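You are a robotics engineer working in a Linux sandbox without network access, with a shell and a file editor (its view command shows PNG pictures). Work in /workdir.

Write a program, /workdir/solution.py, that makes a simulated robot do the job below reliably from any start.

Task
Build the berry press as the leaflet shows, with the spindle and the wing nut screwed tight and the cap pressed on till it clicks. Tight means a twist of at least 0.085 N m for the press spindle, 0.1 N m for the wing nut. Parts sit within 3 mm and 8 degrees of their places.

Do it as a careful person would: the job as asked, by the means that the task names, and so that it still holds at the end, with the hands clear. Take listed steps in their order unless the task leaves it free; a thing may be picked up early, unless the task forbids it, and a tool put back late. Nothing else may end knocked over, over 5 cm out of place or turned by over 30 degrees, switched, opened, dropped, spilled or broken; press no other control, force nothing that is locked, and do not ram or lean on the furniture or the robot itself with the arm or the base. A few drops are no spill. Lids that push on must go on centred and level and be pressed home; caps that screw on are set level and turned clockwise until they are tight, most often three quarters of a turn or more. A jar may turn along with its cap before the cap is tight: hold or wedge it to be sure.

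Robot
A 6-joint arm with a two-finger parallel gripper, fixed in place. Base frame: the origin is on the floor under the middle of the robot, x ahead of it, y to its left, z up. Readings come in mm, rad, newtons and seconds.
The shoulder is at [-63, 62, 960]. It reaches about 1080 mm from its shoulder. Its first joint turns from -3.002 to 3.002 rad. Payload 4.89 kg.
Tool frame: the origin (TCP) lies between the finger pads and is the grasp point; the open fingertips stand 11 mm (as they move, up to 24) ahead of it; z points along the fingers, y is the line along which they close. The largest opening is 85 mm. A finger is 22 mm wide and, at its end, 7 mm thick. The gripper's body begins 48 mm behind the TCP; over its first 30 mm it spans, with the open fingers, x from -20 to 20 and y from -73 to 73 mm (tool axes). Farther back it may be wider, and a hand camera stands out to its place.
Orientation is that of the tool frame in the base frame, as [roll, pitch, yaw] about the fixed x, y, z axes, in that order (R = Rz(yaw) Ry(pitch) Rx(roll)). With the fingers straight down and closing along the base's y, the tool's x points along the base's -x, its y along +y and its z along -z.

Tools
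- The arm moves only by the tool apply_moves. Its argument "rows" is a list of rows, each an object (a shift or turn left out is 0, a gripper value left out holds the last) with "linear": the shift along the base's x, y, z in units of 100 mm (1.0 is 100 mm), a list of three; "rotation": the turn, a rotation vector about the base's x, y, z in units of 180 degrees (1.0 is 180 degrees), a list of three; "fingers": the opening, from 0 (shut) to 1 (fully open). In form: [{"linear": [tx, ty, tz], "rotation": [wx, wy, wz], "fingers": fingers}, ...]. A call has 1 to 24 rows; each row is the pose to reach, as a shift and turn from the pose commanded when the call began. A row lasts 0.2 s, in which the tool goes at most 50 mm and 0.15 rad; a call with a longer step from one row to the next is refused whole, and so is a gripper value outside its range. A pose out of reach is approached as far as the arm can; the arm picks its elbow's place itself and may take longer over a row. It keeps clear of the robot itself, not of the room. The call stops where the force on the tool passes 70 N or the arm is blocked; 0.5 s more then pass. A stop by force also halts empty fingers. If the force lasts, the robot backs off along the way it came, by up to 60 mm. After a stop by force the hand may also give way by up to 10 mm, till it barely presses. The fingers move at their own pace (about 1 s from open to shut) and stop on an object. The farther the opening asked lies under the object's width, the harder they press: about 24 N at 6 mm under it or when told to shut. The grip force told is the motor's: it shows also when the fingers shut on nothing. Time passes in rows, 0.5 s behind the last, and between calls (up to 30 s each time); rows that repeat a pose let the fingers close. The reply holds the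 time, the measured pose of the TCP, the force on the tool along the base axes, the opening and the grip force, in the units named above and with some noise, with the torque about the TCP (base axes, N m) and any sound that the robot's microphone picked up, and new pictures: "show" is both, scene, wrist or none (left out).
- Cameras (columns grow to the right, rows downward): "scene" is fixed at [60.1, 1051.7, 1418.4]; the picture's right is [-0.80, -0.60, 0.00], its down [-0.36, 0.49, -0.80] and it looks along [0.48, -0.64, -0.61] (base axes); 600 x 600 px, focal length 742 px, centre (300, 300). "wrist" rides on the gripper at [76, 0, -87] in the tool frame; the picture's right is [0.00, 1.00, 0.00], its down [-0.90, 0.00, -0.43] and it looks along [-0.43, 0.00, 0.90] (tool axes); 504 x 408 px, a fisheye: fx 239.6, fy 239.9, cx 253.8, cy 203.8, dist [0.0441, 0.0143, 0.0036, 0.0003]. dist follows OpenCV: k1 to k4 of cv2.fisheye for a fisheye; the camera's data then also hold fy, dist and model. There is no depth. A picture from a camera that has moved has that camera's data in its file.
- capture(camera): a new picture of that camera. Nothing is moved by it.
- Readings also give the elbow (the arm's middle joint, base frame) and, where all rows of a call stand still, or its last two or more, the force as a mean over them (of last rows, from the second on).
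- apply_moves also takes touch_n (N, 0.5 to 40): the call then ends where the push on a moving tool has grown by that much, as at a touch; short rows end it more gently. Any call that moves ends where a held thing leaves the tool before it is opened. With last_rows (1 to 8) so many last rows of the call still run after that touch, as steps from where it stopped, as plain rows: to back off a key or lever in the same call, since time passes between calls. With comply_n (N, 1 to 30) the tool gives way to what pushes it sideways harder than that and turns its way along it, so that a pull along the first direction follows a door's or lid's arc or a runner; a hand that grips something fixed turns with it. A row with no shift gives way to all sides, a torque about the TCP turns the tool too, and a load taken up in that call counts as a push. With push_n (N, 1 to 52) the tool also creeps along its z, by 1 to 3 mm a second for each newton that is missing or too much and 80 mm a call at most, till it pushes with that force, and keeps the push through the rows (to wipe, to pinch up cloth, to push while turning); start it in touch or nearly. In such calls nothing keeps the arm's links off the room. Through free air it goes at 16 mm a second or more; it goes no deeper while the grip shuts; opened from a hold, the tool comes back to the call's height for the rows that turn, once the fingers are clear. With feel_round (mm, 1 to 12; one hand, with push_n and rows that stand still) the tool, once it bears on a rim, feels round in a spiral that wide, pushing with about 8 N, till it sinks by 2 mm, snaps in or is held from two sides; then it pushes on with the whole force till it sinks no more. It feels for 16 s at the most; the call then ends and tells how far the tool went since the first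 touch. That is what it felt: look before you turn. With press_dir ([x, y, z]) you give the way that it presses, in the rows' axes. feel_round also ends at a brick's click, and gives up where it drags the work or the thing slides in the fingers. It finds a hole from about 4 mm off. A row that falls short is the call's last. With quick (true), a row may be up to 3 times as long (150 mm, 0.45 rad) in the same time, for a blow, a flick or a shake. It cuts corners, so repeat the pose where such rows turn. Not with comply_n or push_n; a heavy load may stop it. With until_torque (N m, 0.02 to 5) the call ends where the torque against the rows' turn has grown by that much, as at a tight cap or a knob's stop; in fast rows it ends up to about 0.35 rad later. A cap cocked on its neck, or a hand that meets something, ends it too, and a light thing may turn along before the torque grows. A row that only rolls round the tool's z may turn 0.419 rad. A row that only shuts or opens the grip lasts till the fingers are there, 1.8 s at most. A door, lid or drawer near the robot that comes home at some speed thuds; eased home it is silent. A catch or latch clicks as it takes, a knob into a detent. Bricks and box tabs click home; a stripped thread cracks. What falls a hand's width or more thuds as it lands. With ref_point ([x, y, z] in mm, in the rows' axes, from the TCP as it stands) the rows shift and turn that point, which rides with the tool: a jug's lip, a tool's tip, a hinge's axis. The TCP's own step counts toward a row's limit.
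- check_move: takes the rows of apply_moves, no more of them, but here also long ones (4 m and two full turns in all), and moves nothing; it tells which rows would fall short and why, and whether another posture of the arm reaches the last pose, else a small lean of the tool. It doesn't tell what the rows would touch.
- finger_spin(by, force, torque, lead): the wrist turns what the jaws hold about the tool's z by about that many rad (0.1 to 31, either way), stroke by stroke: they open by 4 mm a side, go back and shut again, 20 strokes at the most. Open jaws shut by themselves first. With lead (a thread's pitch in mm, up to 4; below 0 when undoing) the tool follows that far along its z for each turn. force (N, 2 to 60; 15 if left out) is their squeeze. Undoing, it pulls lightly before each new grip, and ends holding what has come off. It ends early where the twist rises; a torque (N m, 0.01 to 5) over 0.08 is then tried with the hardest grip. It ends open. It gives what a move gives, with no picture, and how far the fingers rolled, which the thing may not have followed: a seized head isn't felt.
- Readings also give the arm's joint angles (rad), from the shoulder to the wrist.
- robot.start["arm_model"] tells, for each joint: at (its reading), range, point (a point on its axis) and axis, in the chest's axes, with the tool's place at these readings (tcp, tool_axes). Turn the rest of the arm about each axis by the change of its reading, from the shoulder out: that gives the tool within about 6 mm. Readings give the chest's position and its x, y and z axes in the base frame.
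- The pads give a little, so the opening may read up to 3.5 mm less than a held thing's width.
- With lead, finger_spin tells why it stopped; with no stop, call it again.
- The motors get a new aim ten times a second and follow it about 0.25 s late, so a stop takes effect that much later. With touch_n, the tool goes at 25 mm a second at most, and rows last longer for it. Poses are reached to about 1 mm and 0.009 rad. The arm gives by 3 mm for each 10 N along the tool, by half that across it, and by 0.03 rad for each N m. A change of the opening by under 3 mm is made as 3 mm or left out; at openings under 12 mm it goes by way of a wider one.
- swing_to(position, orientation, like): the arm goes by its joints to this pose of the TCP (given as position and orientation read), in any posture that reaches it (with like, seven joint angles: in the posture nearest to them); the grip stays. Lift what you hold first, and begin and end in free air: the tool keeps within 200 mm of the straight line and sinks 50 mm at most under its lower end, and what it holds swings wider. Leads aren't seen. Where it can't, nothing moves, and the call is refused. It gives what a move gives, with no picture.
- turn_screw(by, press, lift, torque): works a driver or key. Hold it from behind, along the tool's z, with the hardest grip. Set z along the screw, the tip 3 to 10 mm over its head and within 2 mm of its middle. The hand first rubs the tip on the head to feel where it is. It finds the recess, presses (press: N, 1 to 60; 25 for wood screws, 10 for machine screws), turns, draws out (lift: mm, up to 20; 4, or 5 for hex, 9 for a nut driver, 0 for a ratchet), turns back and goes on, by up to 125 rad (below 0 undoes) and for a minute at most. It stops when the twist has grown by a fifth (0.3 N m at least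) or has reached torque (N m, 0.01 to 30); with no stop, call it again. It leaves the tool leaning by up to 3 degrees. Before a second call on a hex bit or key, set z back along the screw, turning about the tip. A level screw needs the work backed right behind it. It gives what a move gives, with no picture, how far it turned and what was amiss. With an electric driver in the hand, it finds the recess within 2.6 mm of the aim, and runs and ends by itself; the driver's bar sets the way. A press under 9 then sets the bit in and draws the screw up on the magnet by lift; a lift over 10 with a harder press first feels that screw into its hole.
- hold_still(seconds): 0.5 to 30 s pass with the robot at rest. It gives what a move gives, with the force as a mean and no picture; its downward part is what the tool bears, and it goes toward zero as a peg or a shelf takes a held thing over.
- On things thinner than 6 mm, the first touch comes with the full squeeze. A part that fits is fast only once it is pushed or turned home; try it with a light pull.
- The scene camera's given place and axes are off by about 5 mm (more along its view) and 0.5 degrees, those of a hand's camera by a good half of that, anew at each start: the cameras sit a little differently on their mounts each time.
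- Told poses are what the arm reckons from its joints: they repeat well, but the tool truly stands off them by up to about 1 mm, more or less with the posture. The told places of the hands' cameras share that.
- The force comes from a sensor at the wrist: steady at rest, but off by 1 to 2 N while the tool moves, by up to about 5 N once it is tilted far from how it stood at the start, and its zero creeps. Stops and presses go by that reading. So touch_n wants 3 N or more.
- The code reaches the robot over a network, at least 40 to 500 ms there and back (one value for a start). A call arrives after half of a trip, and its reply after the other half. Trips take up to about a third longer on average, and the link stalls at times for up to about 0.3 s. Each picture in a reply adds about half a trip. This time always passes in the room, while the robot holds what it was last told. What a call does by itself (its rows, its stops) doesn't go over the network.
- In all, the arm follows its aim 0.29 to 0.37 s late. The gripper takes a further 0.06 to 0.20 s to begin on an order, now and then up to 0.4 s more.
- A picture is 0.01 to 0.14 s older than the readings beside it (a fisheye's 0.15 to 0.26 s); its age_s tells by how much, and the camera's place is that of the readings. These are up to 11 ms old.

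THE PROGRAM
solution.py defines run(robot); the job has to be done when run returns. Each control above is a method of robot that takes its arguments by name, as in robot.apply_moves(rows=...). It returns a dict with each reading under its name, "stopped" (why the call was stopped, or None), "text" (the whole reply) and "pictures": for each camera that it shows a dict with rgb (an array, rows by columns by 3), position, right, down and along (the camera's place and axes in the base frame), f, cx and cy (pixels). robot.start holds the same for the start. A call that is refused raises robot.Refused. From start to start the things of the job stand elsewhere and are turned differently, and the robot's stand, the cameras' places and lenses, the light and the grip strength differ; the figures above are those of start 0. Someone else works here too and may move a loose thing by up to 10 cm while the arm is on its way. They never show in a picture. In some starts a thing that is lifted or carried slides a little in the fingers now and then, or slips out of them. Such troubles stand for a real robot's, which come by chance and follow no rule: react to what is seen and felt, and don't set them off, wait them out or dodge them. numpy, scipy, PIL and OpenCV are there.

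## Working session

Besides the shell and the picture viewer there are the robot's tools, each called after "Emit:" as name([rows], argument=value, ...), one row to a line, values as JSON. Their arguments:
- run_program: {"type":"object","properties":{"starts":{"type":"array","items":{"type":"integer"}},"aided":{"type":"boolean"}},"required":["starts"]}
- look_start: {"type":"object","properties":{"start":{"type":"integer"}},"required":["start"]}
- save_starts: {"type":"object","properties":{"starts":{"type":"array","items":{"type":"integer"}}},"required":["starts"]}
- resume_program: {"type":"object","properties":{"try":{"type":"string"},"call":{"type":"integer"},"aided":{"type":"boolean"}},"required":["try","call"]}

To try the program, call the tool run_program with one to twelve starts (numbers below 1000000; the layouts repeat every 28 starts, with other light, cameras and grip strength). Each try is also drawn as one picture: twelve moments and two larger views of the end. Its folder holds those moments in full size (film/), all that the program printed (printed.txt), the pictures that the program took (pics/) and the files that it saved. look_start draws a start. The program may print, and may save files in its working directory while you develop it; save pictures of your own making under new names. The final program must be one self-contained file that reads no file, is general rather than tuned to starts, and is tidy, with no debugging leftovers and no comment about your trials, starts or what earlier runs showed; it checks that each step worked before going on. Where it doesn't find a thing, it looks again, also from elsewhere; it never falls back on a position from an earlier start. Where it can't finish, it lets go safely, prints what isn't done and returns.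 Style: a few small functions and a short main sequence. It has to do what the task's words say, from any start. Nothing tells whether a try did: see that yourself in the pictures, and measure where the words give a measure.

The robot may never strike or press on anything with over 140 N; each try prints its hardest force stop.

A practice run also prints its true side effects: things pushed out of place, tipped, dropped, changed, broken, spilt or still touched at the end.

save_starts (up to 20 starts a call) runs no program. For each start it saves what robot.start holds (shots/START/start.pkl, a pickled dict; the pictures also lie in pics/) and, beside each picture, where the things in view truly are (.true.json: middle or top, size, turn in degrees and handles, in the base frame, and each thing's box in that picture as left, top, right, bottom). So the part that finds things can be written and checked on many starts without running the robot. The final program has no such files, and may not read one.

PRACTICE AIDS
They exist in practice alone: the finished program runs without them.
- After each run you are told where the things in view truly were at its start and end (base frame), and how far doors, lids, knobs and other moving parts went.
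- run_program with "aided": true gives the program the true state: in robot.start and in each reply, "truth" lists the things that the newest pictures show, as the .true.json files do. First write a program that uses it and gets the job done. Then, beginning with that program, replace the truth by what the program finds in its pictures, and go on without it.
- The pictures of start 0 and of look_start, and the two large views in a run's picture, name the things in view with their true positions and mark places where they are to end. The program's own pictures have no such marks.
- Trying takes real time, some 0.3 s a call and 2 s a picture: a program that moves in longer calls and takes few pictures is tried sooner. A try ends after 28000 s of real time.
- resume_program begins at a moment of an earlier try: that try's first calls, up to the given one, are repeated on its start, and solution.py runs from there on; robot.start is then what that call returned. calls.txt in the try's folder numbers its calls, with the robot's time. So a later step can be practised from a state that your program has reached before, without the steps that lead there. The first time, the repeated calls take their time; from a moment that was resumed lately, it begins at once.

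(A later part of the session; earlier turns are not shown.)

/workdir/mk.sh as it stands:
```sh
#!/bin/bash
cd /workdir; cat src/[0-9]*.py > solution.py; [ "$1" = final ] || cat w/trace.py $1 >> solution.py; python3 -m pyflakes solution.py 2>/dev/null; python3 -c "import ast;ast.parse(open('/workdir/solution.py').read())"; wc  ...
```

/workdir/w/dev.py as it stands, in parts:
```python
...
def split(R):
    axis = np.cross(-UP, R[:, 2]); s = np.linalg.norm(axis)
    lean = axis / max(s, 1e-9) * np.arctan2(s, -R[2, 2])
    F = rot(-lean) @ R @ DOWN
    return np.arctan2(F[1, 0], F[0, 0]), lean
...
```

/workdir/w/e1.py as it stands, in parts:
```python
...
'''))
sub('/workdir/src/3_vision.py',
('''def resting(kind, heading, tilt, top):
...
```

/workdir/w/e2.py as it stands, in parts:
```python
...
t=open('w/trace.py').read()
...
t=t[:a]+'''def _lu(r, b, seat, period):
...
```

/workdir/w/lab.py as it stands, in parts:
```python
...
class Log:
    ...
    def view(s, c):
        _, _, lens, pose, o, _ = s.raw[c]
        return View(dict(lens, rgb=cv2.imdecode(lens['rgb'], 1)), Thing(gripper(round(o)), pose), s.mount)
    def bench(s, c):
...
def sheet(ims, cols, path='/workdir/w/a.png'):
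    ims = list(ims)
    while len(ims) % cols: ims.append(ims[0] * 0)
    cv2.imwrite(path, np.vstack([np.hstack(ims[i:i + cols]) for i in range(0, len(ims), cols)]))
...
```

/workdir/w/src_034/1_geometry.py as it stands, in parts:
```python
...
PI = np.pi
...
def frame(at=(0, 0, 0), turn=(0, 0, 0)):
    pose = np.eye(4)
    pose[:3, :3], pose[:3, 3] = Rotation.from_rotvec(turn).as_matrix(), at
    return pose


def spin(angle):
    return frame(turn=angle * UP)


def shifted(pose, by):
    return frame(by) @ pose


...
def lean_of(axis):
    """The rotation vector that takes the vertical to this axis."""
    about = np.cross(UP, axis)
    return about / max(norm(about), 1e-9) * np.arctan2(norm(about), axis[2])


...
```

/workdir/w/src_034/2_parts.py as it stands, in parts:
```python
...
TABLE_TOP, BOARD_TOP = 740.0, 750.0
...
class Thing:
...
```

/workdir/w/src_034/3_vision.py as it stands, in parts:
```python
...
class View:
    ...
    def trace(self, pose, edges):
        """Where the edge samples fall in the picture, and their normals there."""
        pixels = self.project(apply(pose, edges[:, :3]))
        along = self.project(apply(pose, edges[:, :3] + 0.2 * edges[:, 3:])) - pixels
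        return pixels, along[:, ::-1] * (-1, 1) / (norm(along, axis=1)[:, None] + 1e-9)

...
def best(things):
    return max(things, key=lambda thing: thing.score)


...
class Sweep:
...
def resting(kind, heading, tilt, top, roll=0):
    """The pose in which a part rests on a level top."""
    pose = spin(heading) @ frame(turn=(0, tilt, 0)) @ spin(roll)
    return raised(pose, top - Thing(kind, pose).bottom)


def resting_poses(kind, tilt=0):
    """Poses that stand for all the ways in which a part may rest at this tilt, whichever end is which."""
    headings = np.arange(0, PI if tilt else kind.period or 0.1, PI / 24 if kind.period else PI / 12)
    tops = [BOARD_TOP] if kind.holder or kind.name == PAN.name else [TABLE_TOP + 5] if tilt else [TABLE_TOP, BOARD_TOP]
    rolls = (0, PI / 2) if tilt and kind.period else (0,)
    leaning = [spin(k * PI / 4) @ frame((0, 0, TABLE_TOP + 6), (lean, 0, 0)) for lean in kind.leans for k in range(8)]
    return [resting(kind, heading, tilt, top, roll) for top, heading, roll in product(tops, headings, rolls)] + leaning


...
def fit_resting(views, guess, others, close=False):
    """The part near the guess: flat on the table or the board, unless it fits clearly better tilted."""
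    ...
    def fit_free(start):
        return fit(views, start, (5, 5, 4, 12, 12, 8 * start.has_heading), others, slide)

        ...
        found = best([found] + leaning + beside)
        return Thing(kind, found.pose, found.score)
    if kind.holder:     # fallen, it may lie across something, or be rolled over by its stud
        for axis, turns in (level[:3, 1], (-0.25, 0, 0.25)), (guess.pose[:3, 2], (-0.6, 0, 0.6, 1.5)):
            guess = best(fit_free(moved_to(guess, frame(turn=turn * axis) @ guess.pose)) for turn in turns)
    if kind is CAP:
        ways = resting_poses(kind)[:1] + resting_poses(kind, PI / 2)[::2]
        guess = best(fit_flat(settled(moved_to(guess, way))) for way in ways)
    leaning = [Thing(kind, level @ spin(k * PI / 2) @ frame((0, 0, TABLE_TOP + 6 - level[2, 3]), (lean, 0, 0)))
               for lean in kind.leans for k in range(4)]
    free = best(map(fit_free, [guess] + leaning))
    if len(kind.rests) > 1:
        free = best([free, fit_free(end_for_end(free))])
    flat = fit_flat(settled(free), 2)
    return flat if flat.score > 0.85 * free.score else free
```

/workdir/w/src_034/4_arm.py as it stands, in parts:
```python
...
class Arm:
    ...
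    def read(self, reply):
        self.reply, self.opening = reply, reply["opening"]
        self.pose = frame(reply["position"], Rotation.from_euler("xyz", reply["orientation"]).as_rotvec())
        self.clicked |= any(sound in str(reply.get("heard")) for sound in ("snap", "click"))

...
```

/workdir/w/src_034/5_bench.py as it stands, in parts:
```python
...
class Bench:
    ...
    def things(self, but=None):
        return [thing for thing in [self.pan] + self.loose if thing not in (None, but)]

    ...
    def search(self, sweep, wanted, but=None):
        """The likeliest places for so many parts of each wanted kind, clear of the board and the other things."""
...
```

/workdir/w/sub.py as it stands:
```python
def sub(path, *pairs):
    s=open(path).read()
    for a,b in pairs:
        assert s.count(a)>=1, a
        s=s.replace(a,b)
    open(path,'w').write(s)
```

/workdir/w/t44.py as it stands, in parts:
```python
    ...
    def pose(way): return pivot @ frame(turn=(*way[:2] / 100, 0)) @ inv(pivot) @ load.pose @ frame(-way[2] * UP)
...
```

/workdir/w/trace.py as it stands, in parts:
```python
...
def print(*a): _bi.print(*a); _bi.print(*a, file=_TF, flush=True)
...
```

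```bash
cd /workdir && python3 - <<'E'
import glob,re
for f in sorted(glob.glob('runs/0[23][0-9]_*/trace.txt')):
    ls=open(f).read().split('\n'); kind=None
    for i,l in enumerate(ls):
        m=re.search(r'measure True (?:[\d.]+ )?([a-z ]+) \[',l)
        if m and m[1]!='pan': kind=m[1]
        if 'feel_round' in l:
            prev=re.search(r'feel (-?[\d.]+)',ls[i-1]); pos=re.findall(r'None (\[[-\d., ]+\]) F',l); p0=re.findall(r'None (\[[-\d., ]+\]) F',ls[i-2])
            nxt=[re.sub(r'\[.*?c\d+\]','',x).strip()[:40] for x in ls[i+1:i+12] if 'SITS' in x or 'Trying' in x][:1]
            print(f.split('/')[1],kind,prev and prev[1],'sank' if 'sank' in l else 'none',p0,pos,nxt)
E
```

```text
023_start34 stave 17.5 sank ['[491.9, 568.3, 869.6]'] ['[491.1, 568.2, 854.5]'] ['SITS stave True d[-0.   0.2 -0.9] r[ 0.1']
023_start40 stave 16.6 none ['[642.8, 432.1, 867.6]'] ['[639.5, 429.1, 852.7]'] ['SITS stave True d[ 0.2 -0.4  0.2] r[-0.2']
023_start40 stave 17.0 sank ['[586.4, 432.0, 867.1]'] ['[587.0, 431.1, 853.0]'] ['SITS stave True d[ 0.4 -0.1  0.4] r[-0.4']
023_start44 stave 14.9 none ['[450.1, 450.6, 867.5]'] ['[449.8, 448.5, 852.7]'] ['SITS stave True d[-0.1  0.1  0. ] r[ 0.2']
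023_start45 block 33.5 sank ['[649.0, 416.5, 921.2]'] ['[649.4, 415.2, 889.7]'] ['SITS block True d[-0.2 -0.5  0.8] r[ 0.9']
023_start52 wing nut 8.6 sank ['[474.3, 531.8, 930.2]'] ['[473.5, 531.5, 914.4]'] []
023_start52 wing nut 8.2 sank ['[473.4, 533.1, 929.8]'] ['[473.6, 531.9, 913.9]'] ['Trying again: the wing nut did not catch']
023_start52 wing nut 10.2 sank ['[475.5, 533.4, 931.1]'] ['[474.1, 531.9, 913.8]'] []
023_start52 wing nut 8.4 sank ['[473.5, 533.2, 929.6]'] ['[473.2, 532.3, 913.4]'] ['Trying again: the wing nut did not catch']
025_start66 spindle 25.6 none ['[565.5, 420.4, 929.8]'] ['[565.9, 419.2, 927.3]'] ['Trying again: the spindle did not go in.']
025_start66 spindle 22.7 none ['[566.3, 419.2, 927.3]'] ['[567.2, 425.3, 924.1]'] ['Trying again: the spindle did not go in.']
025_start66 spindle 17.3 none ['[611.4, 280.0, 892.5]'] ['[612.0, 279.2, 890.0]'] ['Trying again: the spindle did not go in.']
025_start66 spindle 14.3 none ['[612.6, 279.4, 890.1]'] ['[613.1, 285.2, 887.0]'] ['Trying again: the spindle did not go in.']
025_start66 spindle 12.2 none ['[611.5, 279.7, 887.2]'] ['[611.9, 279.7, 885.3]'] ['Trying again: the spindle did not go in.']
025_start66 spindle 10.3 none ['[611.9, 279.7, 885.2]'] ['[612.7, 285.7, 883.2]'] ['Trying again: the spindle did not go in.']
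025_start66 spindle 28.1 none ['[611.8, 281.2, 904.0]'] ['[612.5, 281.8, 900.3]'] ['Trying again: the spindle did not go in.']
025_start66 spindle 24.0 none ['[613.5, 281.2, 900.0]'] ['[612.8, 287.3, 895.9]'] ['Trying again: the spindle did not go in.']
025_start66 spindle 20.6 none ['[611.1, 280.8, 895.7]'] ['[611.3, 280.6, 893.3]'] ['Trying again: the spindle did not go in.']
025_start66 spindle 18.3 none ['[611.1, 280.1, 893.2]'] ['[612.4, 285.8, 890.8]'] ['Trying again: the spindle did not go in.']
025_start66 spindle 16.0 none ['[611.2, 279.6, 890.9]'] ['[612.1, 279.0, 889.1]'] ['Trying again: the spindle did not go in.']
025_start66 spindle 14.0 none ['[612.1, 279.0, 889.0]'] ['[613.6, 284.8, 886.7]'] ['Trying again: the spindle did not go in.']
025_start66 spindle 12.3 none ['[611.2, 279.5, 887.3]'] ['[612.1, 278.7, 885.6]'] ['Trying again: the spindle did not go in.']
025_start66 spindle 10.5 none ['[612.1, 278.8, 885.6]'] ['[613.4, 284.3, 883.8]'] ['Trying again: the spindle did not go in.']
025_start66 spindle 8.9 none ['[611.1, 279.4, 883.7]'] ['[612.3, 279.4, 881.9]'] ['Trying again: the spindle was not found.']
025_start76 stave 16.8 sank ['[315.1, 487.2, 867.6]'] ['[314.7, 486.1, 853.4]'] ['SITS stave True d[-0.4 -0.   0.8] r[0.2 ']
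025_start78 stave 17.9 sank ['[329.2, 516.8, 868.5]'] ['[329.4, 516.2, 853.6]'] ['SITS stave True d[-0.3  0.2 -0. ] r[-0. ']
025_start78 stave 17.0 none ['[356.1, 504.9, 867.8]'] ['[358.2, 500.3, 853.2]'] ['SITS stave True d[-0.2 -0.  -0.3] r[0.  ']
026_start12 stave 17.5 none ['[638.5, 501.1, 870.9]'] ['[637.9, 497.3, 866.1]'] ['SITS stave False d[-0.3  0.7 -6.1] r[ 0.']
026_start12 stave 13.1 none ['[637.7, 496.8, 866.0]'] ['[635.7, 490.9, 862.0]'] ['SITS stave False d[-0.3  0.7 -6.1] r[ 0.']
026_start12 stave 25.0 sank ['[644.7, 508.6, 877.6]'] ['[649.9, 514.6, 868.5]'] ['SITS stave True d[ 0.6 -0.4 -0.5] r[-0.3']
026_start12 stave 17.7 sank ['[650.1, 515.2, 868.3]'] ['[654.4, 518.0, 854.1]'] ['SITS stave True d[ 0.6 -0.4 -0.5] r[-0.3']
026_start12 stave 16.8 none ['[615.6, 518.4, 867.7]'] ['[613.8, 518.5, 851.9]'] ['SITS stave True d[ 0.3 -0.2 -0.5] r[ 0.5']
026_start14 stave 11.6 none ['[324.9, 748.2, 834.8]'] ['[330.0, 740.8, 831.1]'] ['Trying again: the stave slipped out of t']
026_start24 stave 18.0 sank ['[419.8, 523.7, 870.1]'] ['[419.9, 524.3, 855.1]'] ['SITS stave True d[ 0.4 -0.7  1. ] r[ 0. ']
026_start27 stave 8.2 none ['[475.0, 545.1, 773.6]'] ['[473.3, 544.1, 772.5]'] []
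026_start9 stave 16.1 none ['[325.0, 597.2, 869.1]'] ['[328.8, 596.1, 853.7]'] ['SITS stave True d[ 0.3  0.5 -0.1] r[-0.1']
026_start9 stave 69.7 none ['[361.6, 543.9, 921.7]'] ['[365.2, 540.1, 919.1]'] ['Trying again: the stave did not go in.']
026_start9 stave 22.9 none ['[364.7, 539.7, 885.7]'] ['[364.3, 544.9, 874.1]'] ['Trying again: the stave did not go in.']
026_start9 stave 70.9 none ['[363.1, 547.9, 921.1]'] ['[360.6, 548.2, 917.5]'] ['Trying again: the stave did not go in.']
026_start9 stave 23.7 none ['[359.6, 548.1, 884.8]'] ['[357.0, 553.0, 873.5]'] ['Trying again: the stave did not go in.']
026_start9 stave 69.7 none ['[362.7, 547.5, 918.8]'] ['[359.6, 549.6, 918.2]'] ['Trying again: the stave did not go in.']
026_start9 stave 22.7 none ['[358.8, 549.8, 885.5]'] ['[355.0, 553.8, 872.2]'] ['Trying again: the stave did not go in.']
026_start9 stave 8.6 sank ['[434.2, 741.9, 831.8]'] ['[434.1, 739.0, 825.5]'] []
026_start9 stave 57.2 none ['[362.5, 547.7, 907.2]'] ['[363.6, 547.3, 907.1]'] ['Trying again: the stave did not go in.']
026_start9 stave 57.2 none ['[363.3, 547.2, 907.1]'] ['[364.4, 551.7, 906.8]'] ['Trying again: the stave did not go in.']
026_start9 stave 70.1 none ['[363.4, 548.1, 919.5]'] ['[362.4, 544.3, 919.8]'] ['Trying again: the stave did not go in.']
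026_start9 stave 66.4 sank ['[361.4, 543.9, 917.1]'] ['[361.1, 544.9, 874.2]'] ['Trying again: the stave did not go in.']
026_start9 stave 12.6 sank ['[373.8, 742.3, 836.3]'] ['[374.7, 739.7, 826.0]'] []
027_start122 stave 17.0 none ['[520.2, 435.0, 867.5]'] ['[517.5, 432.1, 852.8]'] ['SITS stave True d[ 0.8  0.2 -0.1] r[ 0.5']
027_start123 stave 16.0 none ['[564.9, 462.1, 869.7]'] ['[564.0, 459.0, 852.0]'] ['SITS stave True d[-0.3  0.3  0.3] r[ 0.2']
027_start127 stave 16.6 sank ['[503.0, 459.5, 867.6]'] ['[503.3, 459.3, 853.7]'] ['SITS stave True d[-0.3 -0.1  0.2] r[0.4 ']
027_start133 block 22.2 sank ['[529.6, 566.7, 908.3]'] ['[528.2, 566.5, 874.9]'] ['SITS block True d[ 0.1  0.  -0.1] r[ 0.4']
028_start45 wing nut 18.2 none ['[530.1, 84.4, 814.5]'] ['[529.5, 84.3, 808.0]'] []
028_start45 wing nut 13.1 none ['[529.6, 84.2, 808.1]'] ['[529.6, 84.2, 808.1]'] []
028_start80 wing nut 38.2 none ['[427.6, 196.1, 833.1]'] ['[427.6, 196.2, 833.2]'] []
028_start80 wing nut 38.2 none ['[427.6, 196.2, 833.2]'] ['[427.6, 196.1, 833.2]'] []
029_start82 cap 8.4 none ['[418.2, 207.5, 784.3]'] ['[415.8, 214.4, 779.8]'] []
031_start66 cap 14.6 sank ['[524.5, 251.0, 787.4]'] ['[524.2, 251.0, 775.1]'] []
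031_start76 cap 15.0 none ['[417.7, 207.5, 789.1]'] ['[418.1, 207.2, 788.9]'] []
031_start76 cap 14.6 none ['[417.9, 207.1, 788.9]'] ['[423.6, 206.5, 788.7]'] []
031_start76 cap 14.2 sank ['[434.3, 178.3, 785.5]'] ['[431.9, 178.8, 779.1]'] []
033_start154 stave 17.4 sank ['[380.7, 579.1, 869.6]'] ['[380.3, 579.0, 854.5]'] ['SITS stave True d[ 0.4 -0.   1. ] r[ 0.1']
033_start154 block 11.7 none ['[432.7, 584.8, 901.8]'] ['[431.7, 584.9, 897.7]'] ['SITS block True d[ 0.7 -1.  -0.3] r[-0.2']
033_start154 block 11.4 none ['[431.6, 584.8, 897.6]'] ['[432.0, 586.3, 895.9]'] ['SITS block True d[ 0.7 -1.  -0.3] r[-0.2']
034_start170 plate 22.0 sank ['[549.1, 534.5, 898.5]'] ['[549.1, 535.1, 864.9]'] ['SITS plate True d[-0.6  0.6 -0.1] r[ 0. ']
034_start173 stave 17.3 sank ['[514.7, 469.2, 868.2]'] ['[514.8, 469.7, 854.6]'] ['SITS stave True d[ 0.8 -0.4 -0.5] r[ 0.2']
034_start173 stave 10.0 none ['[466.3, 571.1, 832.7]'] ['[467.8, 573.0, 823.7]'] ['SITS stave True d[0.1 0.3 0.4] r[-0.2  0']
034_start173 stave 15.8 sank ['[549.6, 383.4, 867.1]'] ['[549.7, 383.4, 853.6]'] ['SITS stave True d[0.1 0.3 0.4] r[-0.2  0']
034_start176 stave 16.9 sank ['[498.7, 504.0, 867.5]'] ['[498.6, 503.9, 853.6]'] ['SITS stave True d[ 0.4 -0.1  0.9] r[0.2 ']
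034_start176 stave 16.9 sank ['[581.1, 545.0, 867.9]'] ['[580.7, 545.5, 854.0]'] ['SITS stave True d[0.3 0.2 0.4] r[ 0.2 -0']
034_start177 stave 17.3 sank ['[347.0, 623.0, 868.2]'] ['[347.0, 622.8, 854.0]'] ['SITS stave True d[ 0.5 -0.8  0.2] r[-0.1']
034_start177 stave 17.0 sank ['[431.2, 584.9, 867.6]'] ['[431.8, 584.9, 853.4]'] ['SITS stave True d[ 0.2  0.2 -0. ] r[ 0.1']
034_start179 stave 17.9 none ['[608.0, 506.5, 869.9]'] ['[610.8, 506.1, 851.7]'] ['SITS stave True d[-0.3  0.3 -0.1] r[-0.4']
034_start179 stave 20.6 sank ['[520.0, 504.6, 872.0]'] ['[517.5, 508.1, 856.1]'] ['SITS stave True d[-0.1  0.1  0.7] r[-0.1']
034_start179 washer 18.1 none ['[574.5, 524.9, 920.0]'] ['[577.2, 531.1, 927.7]'] ['Trying again: the washer slipped out of ']
034_start181 stave 16.6 none ['[523.6, 604.5, 869.5]'] ['[519.1, 605.4, 853.0]'] ['SITS stave True d[-0.2  0.1 -0.3] r[-0. ']
```

```bash
cd /workdir/w && cat sub.py && python3 - <<'E'
from sub import sub
sub('/workdir/src/3_vision.py',
('''def resting_poses(kind, tilt=0):
''','''def leaning_poses(kind):
    """The ways in which a part may lean against an edge of the board."""
    return [spin(k * PI / 4) @ frame((0, 0, TABLE_TOP + 6), (lean, 0, 0)) for k in range(8) for lean in kind.leans]


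def resting_poses(kind, tilt=0):
'''),
('''    leaning = [spin(k * PI / 4) @ frame((0, 0, TABLE_TOP + 6), (lean, 0, 0)) for lean in kind.leans for k in range(8)]
    return [resting(kind, heading, tilt, top, roll) for top, heading, roll in product(tops, headings, rolls)] + leaning
''','''    flat = [resting(kind, heading, tilt, top, roll) for top, heading, roll in product(tops, headings, rolls)]
    return flat + leaning_poses(kind)
'''),
('''    leaning = [Thing(kind, level @ spin(k * PI / 2) @ frame((0, 0, TABLE_TOP + 6 - level[2, 3]), (lean, 0, 0)))
               for lean in kind.leans for k in range(4)]
    free = best(map(fit_free, [guess] + leaning))
''','''    leaning = [Thing(kind, shifted(pose, guess.at * (1, 1, 0))) for pose in leaning_poses(kind)]
    free = best(map(fit_free, [guess] + leaning))
    if leaning:
        free = best([free, fit_free(free)])
'''))
E
cat > t72.py <<'E'
exec(open('/workdir/w/lab.py').read())
import re, multiprocessing as mp
cv2.setNumThreads(1)
def job(d):
    run=d.split('/')[3]; out=[]
    tr=open(f'/workdir/runs/{run}/trace.txt').read()
    ms=re.findall(r'c(\d+)\] measure True (?:[\d.]+ )?(washer|plate) \[([^\]]*)\] yaw \S+ tilt (\S+) s (\S+)',tr)
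    if not ms: return out
    L=Log(run)
    for c,name,at,tilt,s in ms:
        c=int(c); ids=[i for i in L.ids if i<=c][-2:]
        b=L.bench(ids[-1]); at=np.array(at.split(),float)
        w=[t for t in b.loose if t.kind.name==name]
        if not w or norm(w[0].at-at)>15: continue
        w=w[0]; views=[L.view(i) for i in ids]; t0=time.process_time()
        f=fit_resting(views,w,b.things(but=w),close=True)
        if float(tilt) or f.slant>0.01 or norm(f.at-at)>1:
            out.append(f"{run} L{int(run[9:])%28} {name} old {at} {tilt} s{s} -> {f.at.round(1)} lean {np.degrees(lean_of(f.pose[:3,2]))[:2].round(0)} s{f.score:.2f} bottom {f.bottom:.1f} {time.process_time()-t0:.1f}s")
    return out
if __name__=='__main__':
    with mp.Pool(4) as p:
        for o in p.map(job,sorted(glob.glob('/workdir/runs/02[357]_*/log.pkl')+glob.glob('/workdir/runs/03[34]_*/log.pkl'))):
            for l in o: print(l)
E
nproc; OMP_NUM_THREADS=1 python3 t72.py
```

```text
def sub(path, *pairs):
    s=open(path).read()
    for a,b in pairs:
        assert s.count(a)>=1, a
        s=s.replace(a,b)
    open(path,'w').write(s)
2
023_start53 L25 plate old [418.  116.7 744.4] 7.9 s0.63 -> [418.  116.7 744.4] lean [8. 0.] s0.63 bottom 739.1 0.4s
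025_start64 L8 washer old [557.7 146.6 746.1] 32.8 s0.42 -> [557.7 146.5 745.9] lean [33.  0.] s0.43 bottom 738.2 0.5s
027_start114 L2 plate old [628.3 130.8 745.2] 10.2 s0.66 -> [628.3 130.8 745.2] lean [10.  0.] s0.66 bottom 738.4 0.4s
027_start115 L3 washer old [524.7 193.7 745.7] 26.6 s0.49 -> [524.6 193.7 745.7] lean [27. -1.] s0.49 bottom 739.4 0.5s
027_start116 L4 plate old [506.9 121.1 744.2] 8.4 s0.61 -> [506.9 121.1 744.2] lean [8. 0.] s0.61 bottom 738.6 0.5s
027_start123 L11 washer old [421.9 146.3 752.4] 26.2 s0.33 -> [422.2 149.3 747.8] lean [45.  1.] s0.45 bottom 737.9 0.5s
027_start123 L11 washer old [424.1 139.5 745.2] 21.7 s0.40 -> [423.9 139.2 745.1] lean [20.  4.] s0.42 bottom 740.3 0.5s
027_start127 L15 washer old [380.4 244.8 748.5] 38.4 s0.51 -> [380.4 244.8 748.5] lean [ -1. -38.] s0.51 bottom 739.9 0.6s
027_start131 L19 washer old [466.6 200.9 747.3] 33.8 s0.45 -> [466.4 200.5 747.7] lean [32.  3.] s0.45 bottom 740.4 0.5s
027_start133 L21 washer old [558.3 145.  746.1] 28.1 s0.45 -> [558.3 145.  746.1] lean [28. -2.] s0.45 bottom 739.5 0.5s
027_start135 L23 plate old [508.3  14.1 744.2] 8.0 s0.59 -> [508.3  14.1 744.2] lean [8. 0.] s0.59 bottom 738.8 0.5s
034_start170 L2 plate old [629.  130.6 745.8] 10.1 s0.60 -> [629.  130.6 745.8] lean [10. -0.] s0.60 bottom 739.0 0.5s
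034_start171 L3 washer old [524.8 193.8 744.8] 26.9 s0.46 -> [524.8 193.7 744.9] lean [27. -0.] s0.46 bottom 738.5 0.5s
034_start172 L4 plate old [507.4 121.6 744.6] 8.6 s0.59 -> [507.4 121.6 744.6] lean [9. 0.] s0.59 bottom 738.8 0.5s
034_start176 L8 washer old [557.2 146.  747.1] 32.0 s0.43 -> [557.3 146.  747. ] lean [32.  0.] s0.44 bottom 739.5 0.6s
034_start179 L11 washer old [424.2 148.8 745. ] 22.6 s0.32 -> [423.3 149.2 748. ] lean [45.  1.] s0.45 bottom 738.2 0.5s
```

```bash
cd /workdir; cat w/t60.py; cd w; timeout 500 python3 t60.py | cut -c1-220 | tail -50
```

```text
import glob,pickle,os,re,numpy as np
n=0
for d in sorted(glob.glob('/workdir/runs/0[23]*_*')):
    if not os.path.exists(d+'/log.pkl') or d[14:17] in('022','026'): continue
    L=pickle.load(open(d+'/log.pkl','rb')); C=[e for e in L if e[0]=='call']; T=open(d+'/trace.txt').read() if os.path.exists(d+'/trace.txt') else ''
    names=re.findall(r'the ([a-z ]+) slipped',T); n+=1; k=0; out=[]
    for i,e in enumerate(C):
        y=e[4]
        if 'left the tool' in str(y['stopped']):
            j=i-1
            while j>0 and C[j][4]['grip_force']>5: j-=1
            g=C[j+1][4]; dp=np.array(y['position'])-g['position']
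            out.append(f"{names[k] if k<len(names) else '?'} t{y['time']-g['time']:.1f} xy{np.hypot(*dp[:2]):.0f} z{dp[2]:.0f}"); k+=1
    if out: print(d[14:],' | '.join(out))
print(n)
020_start10 ? t1.3 xy0 z19
020_start11 ? t0.0 xy0 z0
021_start8 ? t2.9 xy107 z68
023_start33 stave t3.2 xy19 z97
023_start40 cap t3.6 xy176 z84
024_start12 stave t7.3 xy175 z91
025_start82 block t5.2 xy60 z118
027_start112 hoop t3.6 xy16 z83 | block t3.7 xy31 z72
027_start119 wing nut t1.5 xy0 z20 | wing nut t5.7 xy135 z77
027_start122 stave t4.4 xy62 z109 | wing nut t3.5 xy42 z39
027_start127 plate t3.7 xy29 z49
029_start70 wing nut t1.3 xy1 z20 | wing nut t3.6 xy7 z70 | wing nut t3.2 xy4 z64
029_start82 wing nut t3.7 xy3 z65
033_start164 hoop t6.3 xy136 z129
034_start171 plate t3.6 xy14 z50
034_start173 stave t4.3 xy20 z110 | washer t6.2 xy143 z159 | cap t6.8 xy250 z87
034_start174 cap t3.9 xy43 z40
034_start178 spindle t5.8 xy67 z130
034_start181 washer t5.7 xy189 z49
92
```

```bash
cd /workdir && cat w/drops.py w/drops2.py; grep -v "stayed\|grip w\|feel" runs/034_start178/trace.txt | tail -32 | cut -c1-260
```

```text
_lu0, _seen, _drop = line_up, [], []
def line_up(bench, seat, period):
    name = bench.load.kind.name; _seen.append(name); n = _seen.count(name)
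    if (name, n) in (('stave', 1), ('stave', 4), ('stave', 8), ('hoop', 1), ('plate', 1), ('block', 1), ('washer', 1), ('wing nut', 1), ('cap', 1)): _drop.append(bench)
    try: return _lu0(bench, seat, period)
    finally: _drop.clear()
_fo0 = Arm.follow
def _follow(arm, path, opening=None, **k):
    if not _drop: return _fo0(arm, path, opening, **k)
    b = _drop.pop(); rng = np.random.default_rng(int(abs(arm.pose[:3, 3]).sum() * 10))
    ok = [i for i, p in enumerate(path) if norm(b.carried(p)[0].at[:2] - b.pan.at[:2]) > 115 + 50 * (b.load.kind in (HOOP, PLATE))]
    i = int(rng.choice(ok)) if ok else 0; i = max(i - 2, 0)
    if i > 15: _fo0(arm, path[:i - 6]); path, i = path[i - 6:], 6
    rows = [dict(linear=list((p[:3, 3] - arm.aim[:3, 3]) / 100), rotation=list(turn_of(p @ inv(arm.aim)) / PI), **({'fingers': (b.load.width + 25) / 85} if j >= i else {})) for j, p in enumerate(path[:i + 4])]
    _p('FAULT drop False', b.load.kind.name, 'at', b.carried(path[min(i + 2, len(path) - 1)])[0].at.round())
    arm.call('apply_moves', rows=rows); arm.set_fingers(0)
    return False
Arm.follow = _follow
def _truth(r, b, thing):
    for x in _S.get('truth') or []:
        if thing.kind.name in x['name'] and norm(thing.middle - x['centre']) < 40 and (x['tilt'] > 5 or thing.tilt): _p('  truth', x['centre'], 'yaw', x['yaw'], 'tilt', x['tilt'], 'mine', thing.middle.round(1))
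_wrap(Bench, 'locate', _truth)
_install0 = install
def install(bench, kind, seat, action):
    if kind is HOOP and norm(bench.pan.at[:2] - (565, 420)) > 5: raise Stuck('end of test')
    if norm(bench.pan.at[:2] - (565, 420)) < 5: _seen.extend(['stave'] * 9 + ['hoop', 'plate', 'block', 'washer', 'wing nut', 'cap'])
    return _install0(bench, kind, seat, action)
[ 442.6 c196] measure True stave [485.  569.7 749.9] yaw 90.5 tilt 0.0 s 0.32 d[ 0.1 -0.1 -0.1] r[0.  0.  0.5] [0.23, 0.41]
[ 467.1 c206]    call apply_moves {'push_n': 10, 'press_dir': [0, 0, -1]} stopped: None heard: None [519.7, 435.3, 855.3] F [-1.5, -1.3, 9.8] T [-0.08, 0.12, -0.01] o 8.7 []
[ 477.2 c212]   SITS stave True d[ 0.1  0.2 -0.6] r[0.7 0.2 0.1] s 0.49
[ 483.1 c216] measure True stave [425.3 569.7 750. ] yaw 89.6 tilt 0.0 s 0.31 d[-0.4 -0.6  0.2] r[ 0.   0.  -0.8] [0.31, 0.35]
[ 516.6 c231]   SITS stave True d[0.4 0.8 0.6] r[ 0.3 -0.1  0.2] s 0.38
[ 523.1 c235] measure True hoop [595.  659.8 749.9] yaw 90.4 tilt 0.0 s 0.53 d[0.5 0.1 0. ] r[0.  0.  0.7] [0.52, 0.52]
[ 559.3 c251]   SITS hoop True d[ 0.2 -0.1  0.1] r[ 0.1 -0.1 -0. ] s 0.56
[ 564.5 c255] measure True spindle [610.  279.3 749.9] yaw 0.0 tilt 0.0 s 0.38 d[-0.5  0.5 -0.3] r[0. 0. 0.] [0.39, 0.31]
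[ 580.3 c261]    call apply_moves {} stopped: stopped in row 15: the held thing left the tool; the commanded pose is now the measured one heard: thud [590.2, 342.9, 991.9] F [0.0, -0.9, 0.4] T [0.14, -0.03, -0.02] o 0.0 []
Trying again: the spindle slipped out of the fingers.
[ 589.7 c267] measure False spindle [610.7 279.7 750. ] yaw 0.1 tilt 0.0 s 0.04 d[0.3 0.2 0.1] r[-0.1  0.2  0. ] [-0.03, 0.02]
Trying again: the spindle was not found.
[ 687.9 c327] measure True pan [564.8 419.4 750. ] yaw -90.6 tilt 0.0 s 0.27 d[ 0.2 -0.2 -0.1] r[ 0.   0.  -0.3] [0.3, 0.24]
[ 696.3 c331] measure True plate [605.1 159.4 749.9] yaw -0.0 tilt 0.0 s 0.64 d[0.6 0.1 0. ] r[ 0.  0. -0.] [0.58, 0.68]
Trying again: the spindle was not found.
[ 794.6 c391] measure True pan [564.6 419.5 750.1] yaw -90.6 tilt 0.0 s 0.28 d[-0.1 -0.1  0.1] r[ 0.  0. -0.] [0.3, 0.27]
[ 803.0 c395] measure True plate [605.2 159.3 750. ] yaw -0.0 tilt 0.0 s 0.66 d[ 0.  -0.   0.1] r[0. 0. 0.] [0.61, 0.69]
Trying again: the spindle was not found.
[ 900.6 c455] measure True pan [564.6 419.5 750. ] yaw -90.6 tilt 0.0 s 0.27 d[-0.1  0.  -0.1] r[0. 0. 0.] [0.3, 0.24]
[ 908.9 c459] measure True plate [605.1 159.4 749.8] yaw -0.0 tilt 0.0 s 0.67 d[-0.1  0.1 -0.2] r[ 0.  0. -0.] [0.64, 0.68]
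Trying again: the spindle was not found.
[1006.8 c519] measure True pan [564.9 419.5 749.9] yaw -90.6 tilt 0.0 s 0.27 d[ 0.   0.3 -0.1] r[ 0.  0. -0.] [0.29, 0.24]
[1015.3 c523] measure True plate [605.2 159.4 749.9] yaw -0.0 tilt 0.0 s 0.65 d[ 0.1 -0.   0.1] r[ 0.  0. -0.] [0.6, 0.67]
Trying again: the spindle was not found.
[1113.3 c583] measure True pan [564.7 419.6 749.8] yaw -90.6 tilt 0.0 s 0.27 d[-0.1 -0.2 -0.1] r[ 0.  0. -0.] [0.29, 0.24]
[1121.7 c587] measure True plate [605.  159.3 749.9] yaw -0.0 tilt 0.0 s 0.65 d[-0.1 -0.1  0. ] r[0. 0. 0.] [0.6, 0.67]
Trying again: the spindle was not found.
[1219.9 c647] measure True pan [564.6 419.6 749.9] yaw -90.6 tilt 0.0 s 0.28 d[ 0.  -0.2  0.1] r[0. 0. 0.] [0.3, 0.25]
[1228.4 c651] measure True plate [605.1 159.2 749.9] yaw -0.0 tilt 0.0 s 0.66 d[ 0.1 -0.  -0. ] r[0. 0. 0.] [0.61, 0.7]
Trying again: the spindle was not found.
Stopped: the spindle could not be fitted. Not done: spindle, plate, block, block, washer, wing nut, cap.
[1322.6 c709] cpu 129 views 300
```

```bash
cd /workdir/w && cat > t73.py <<'E'
exec(open('/workdir/w/lab.py').read())
L=Log('034_start178'); ims=[]
for c in (253,265,269,271,325,327):
    c=min(L.ids,key=lambda i:abs(i-c)); im=L.view(c).lens['rgb'][:,:,::-1].copy(); cv2.putText(im,str(c),(5,20),0,0.6,(0,255,255),2); ims.append(im)
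sheet(ims,3)
E
python3 t73.py
```

```text
(no output)
```

View /workdir/w/a.png

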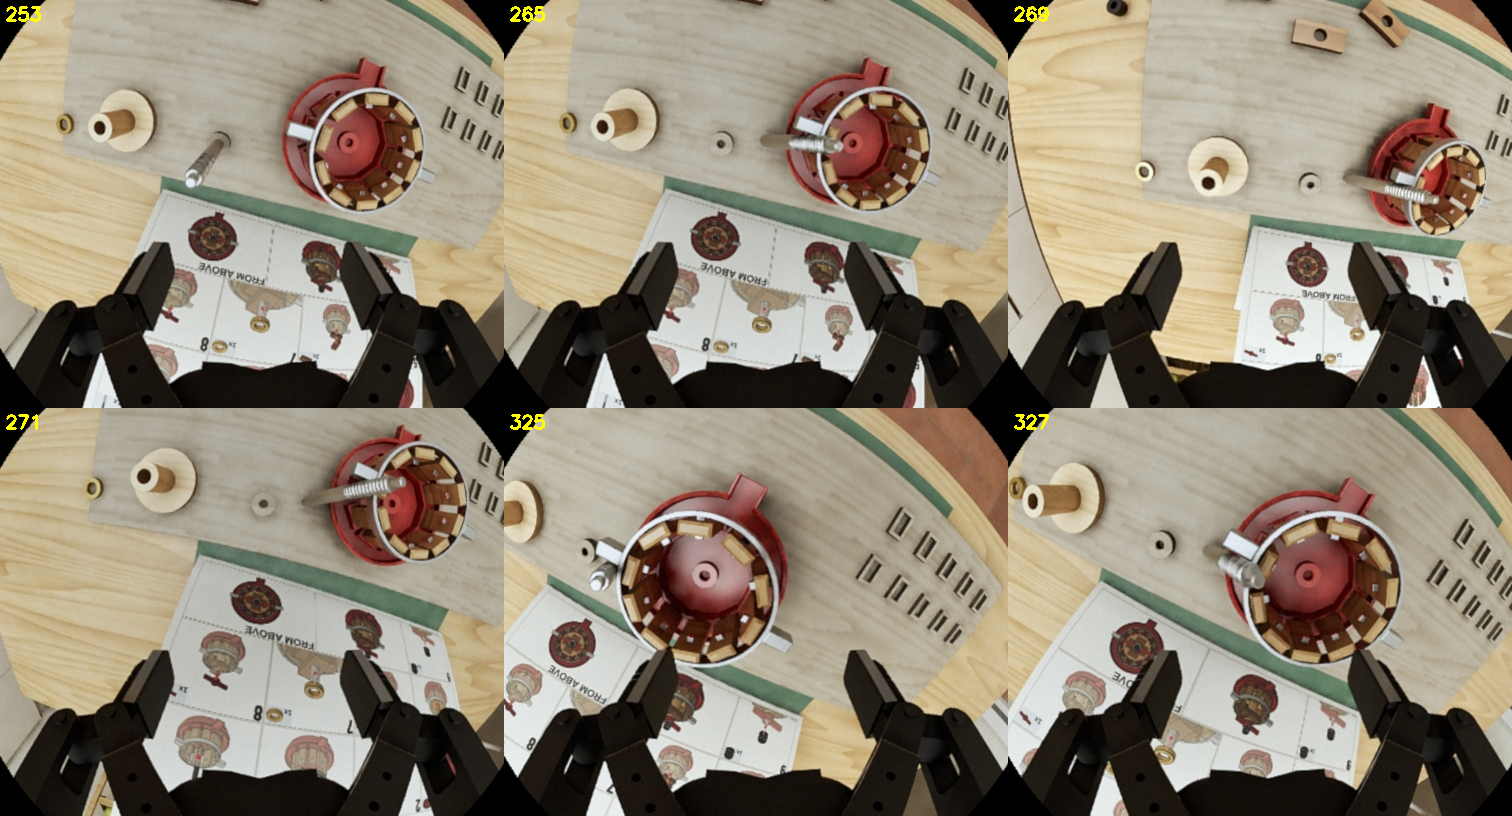

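```bash
cd /workdir && ./mk.sh && cp -r src w/src_035
```

```text
1392 solution.py
```

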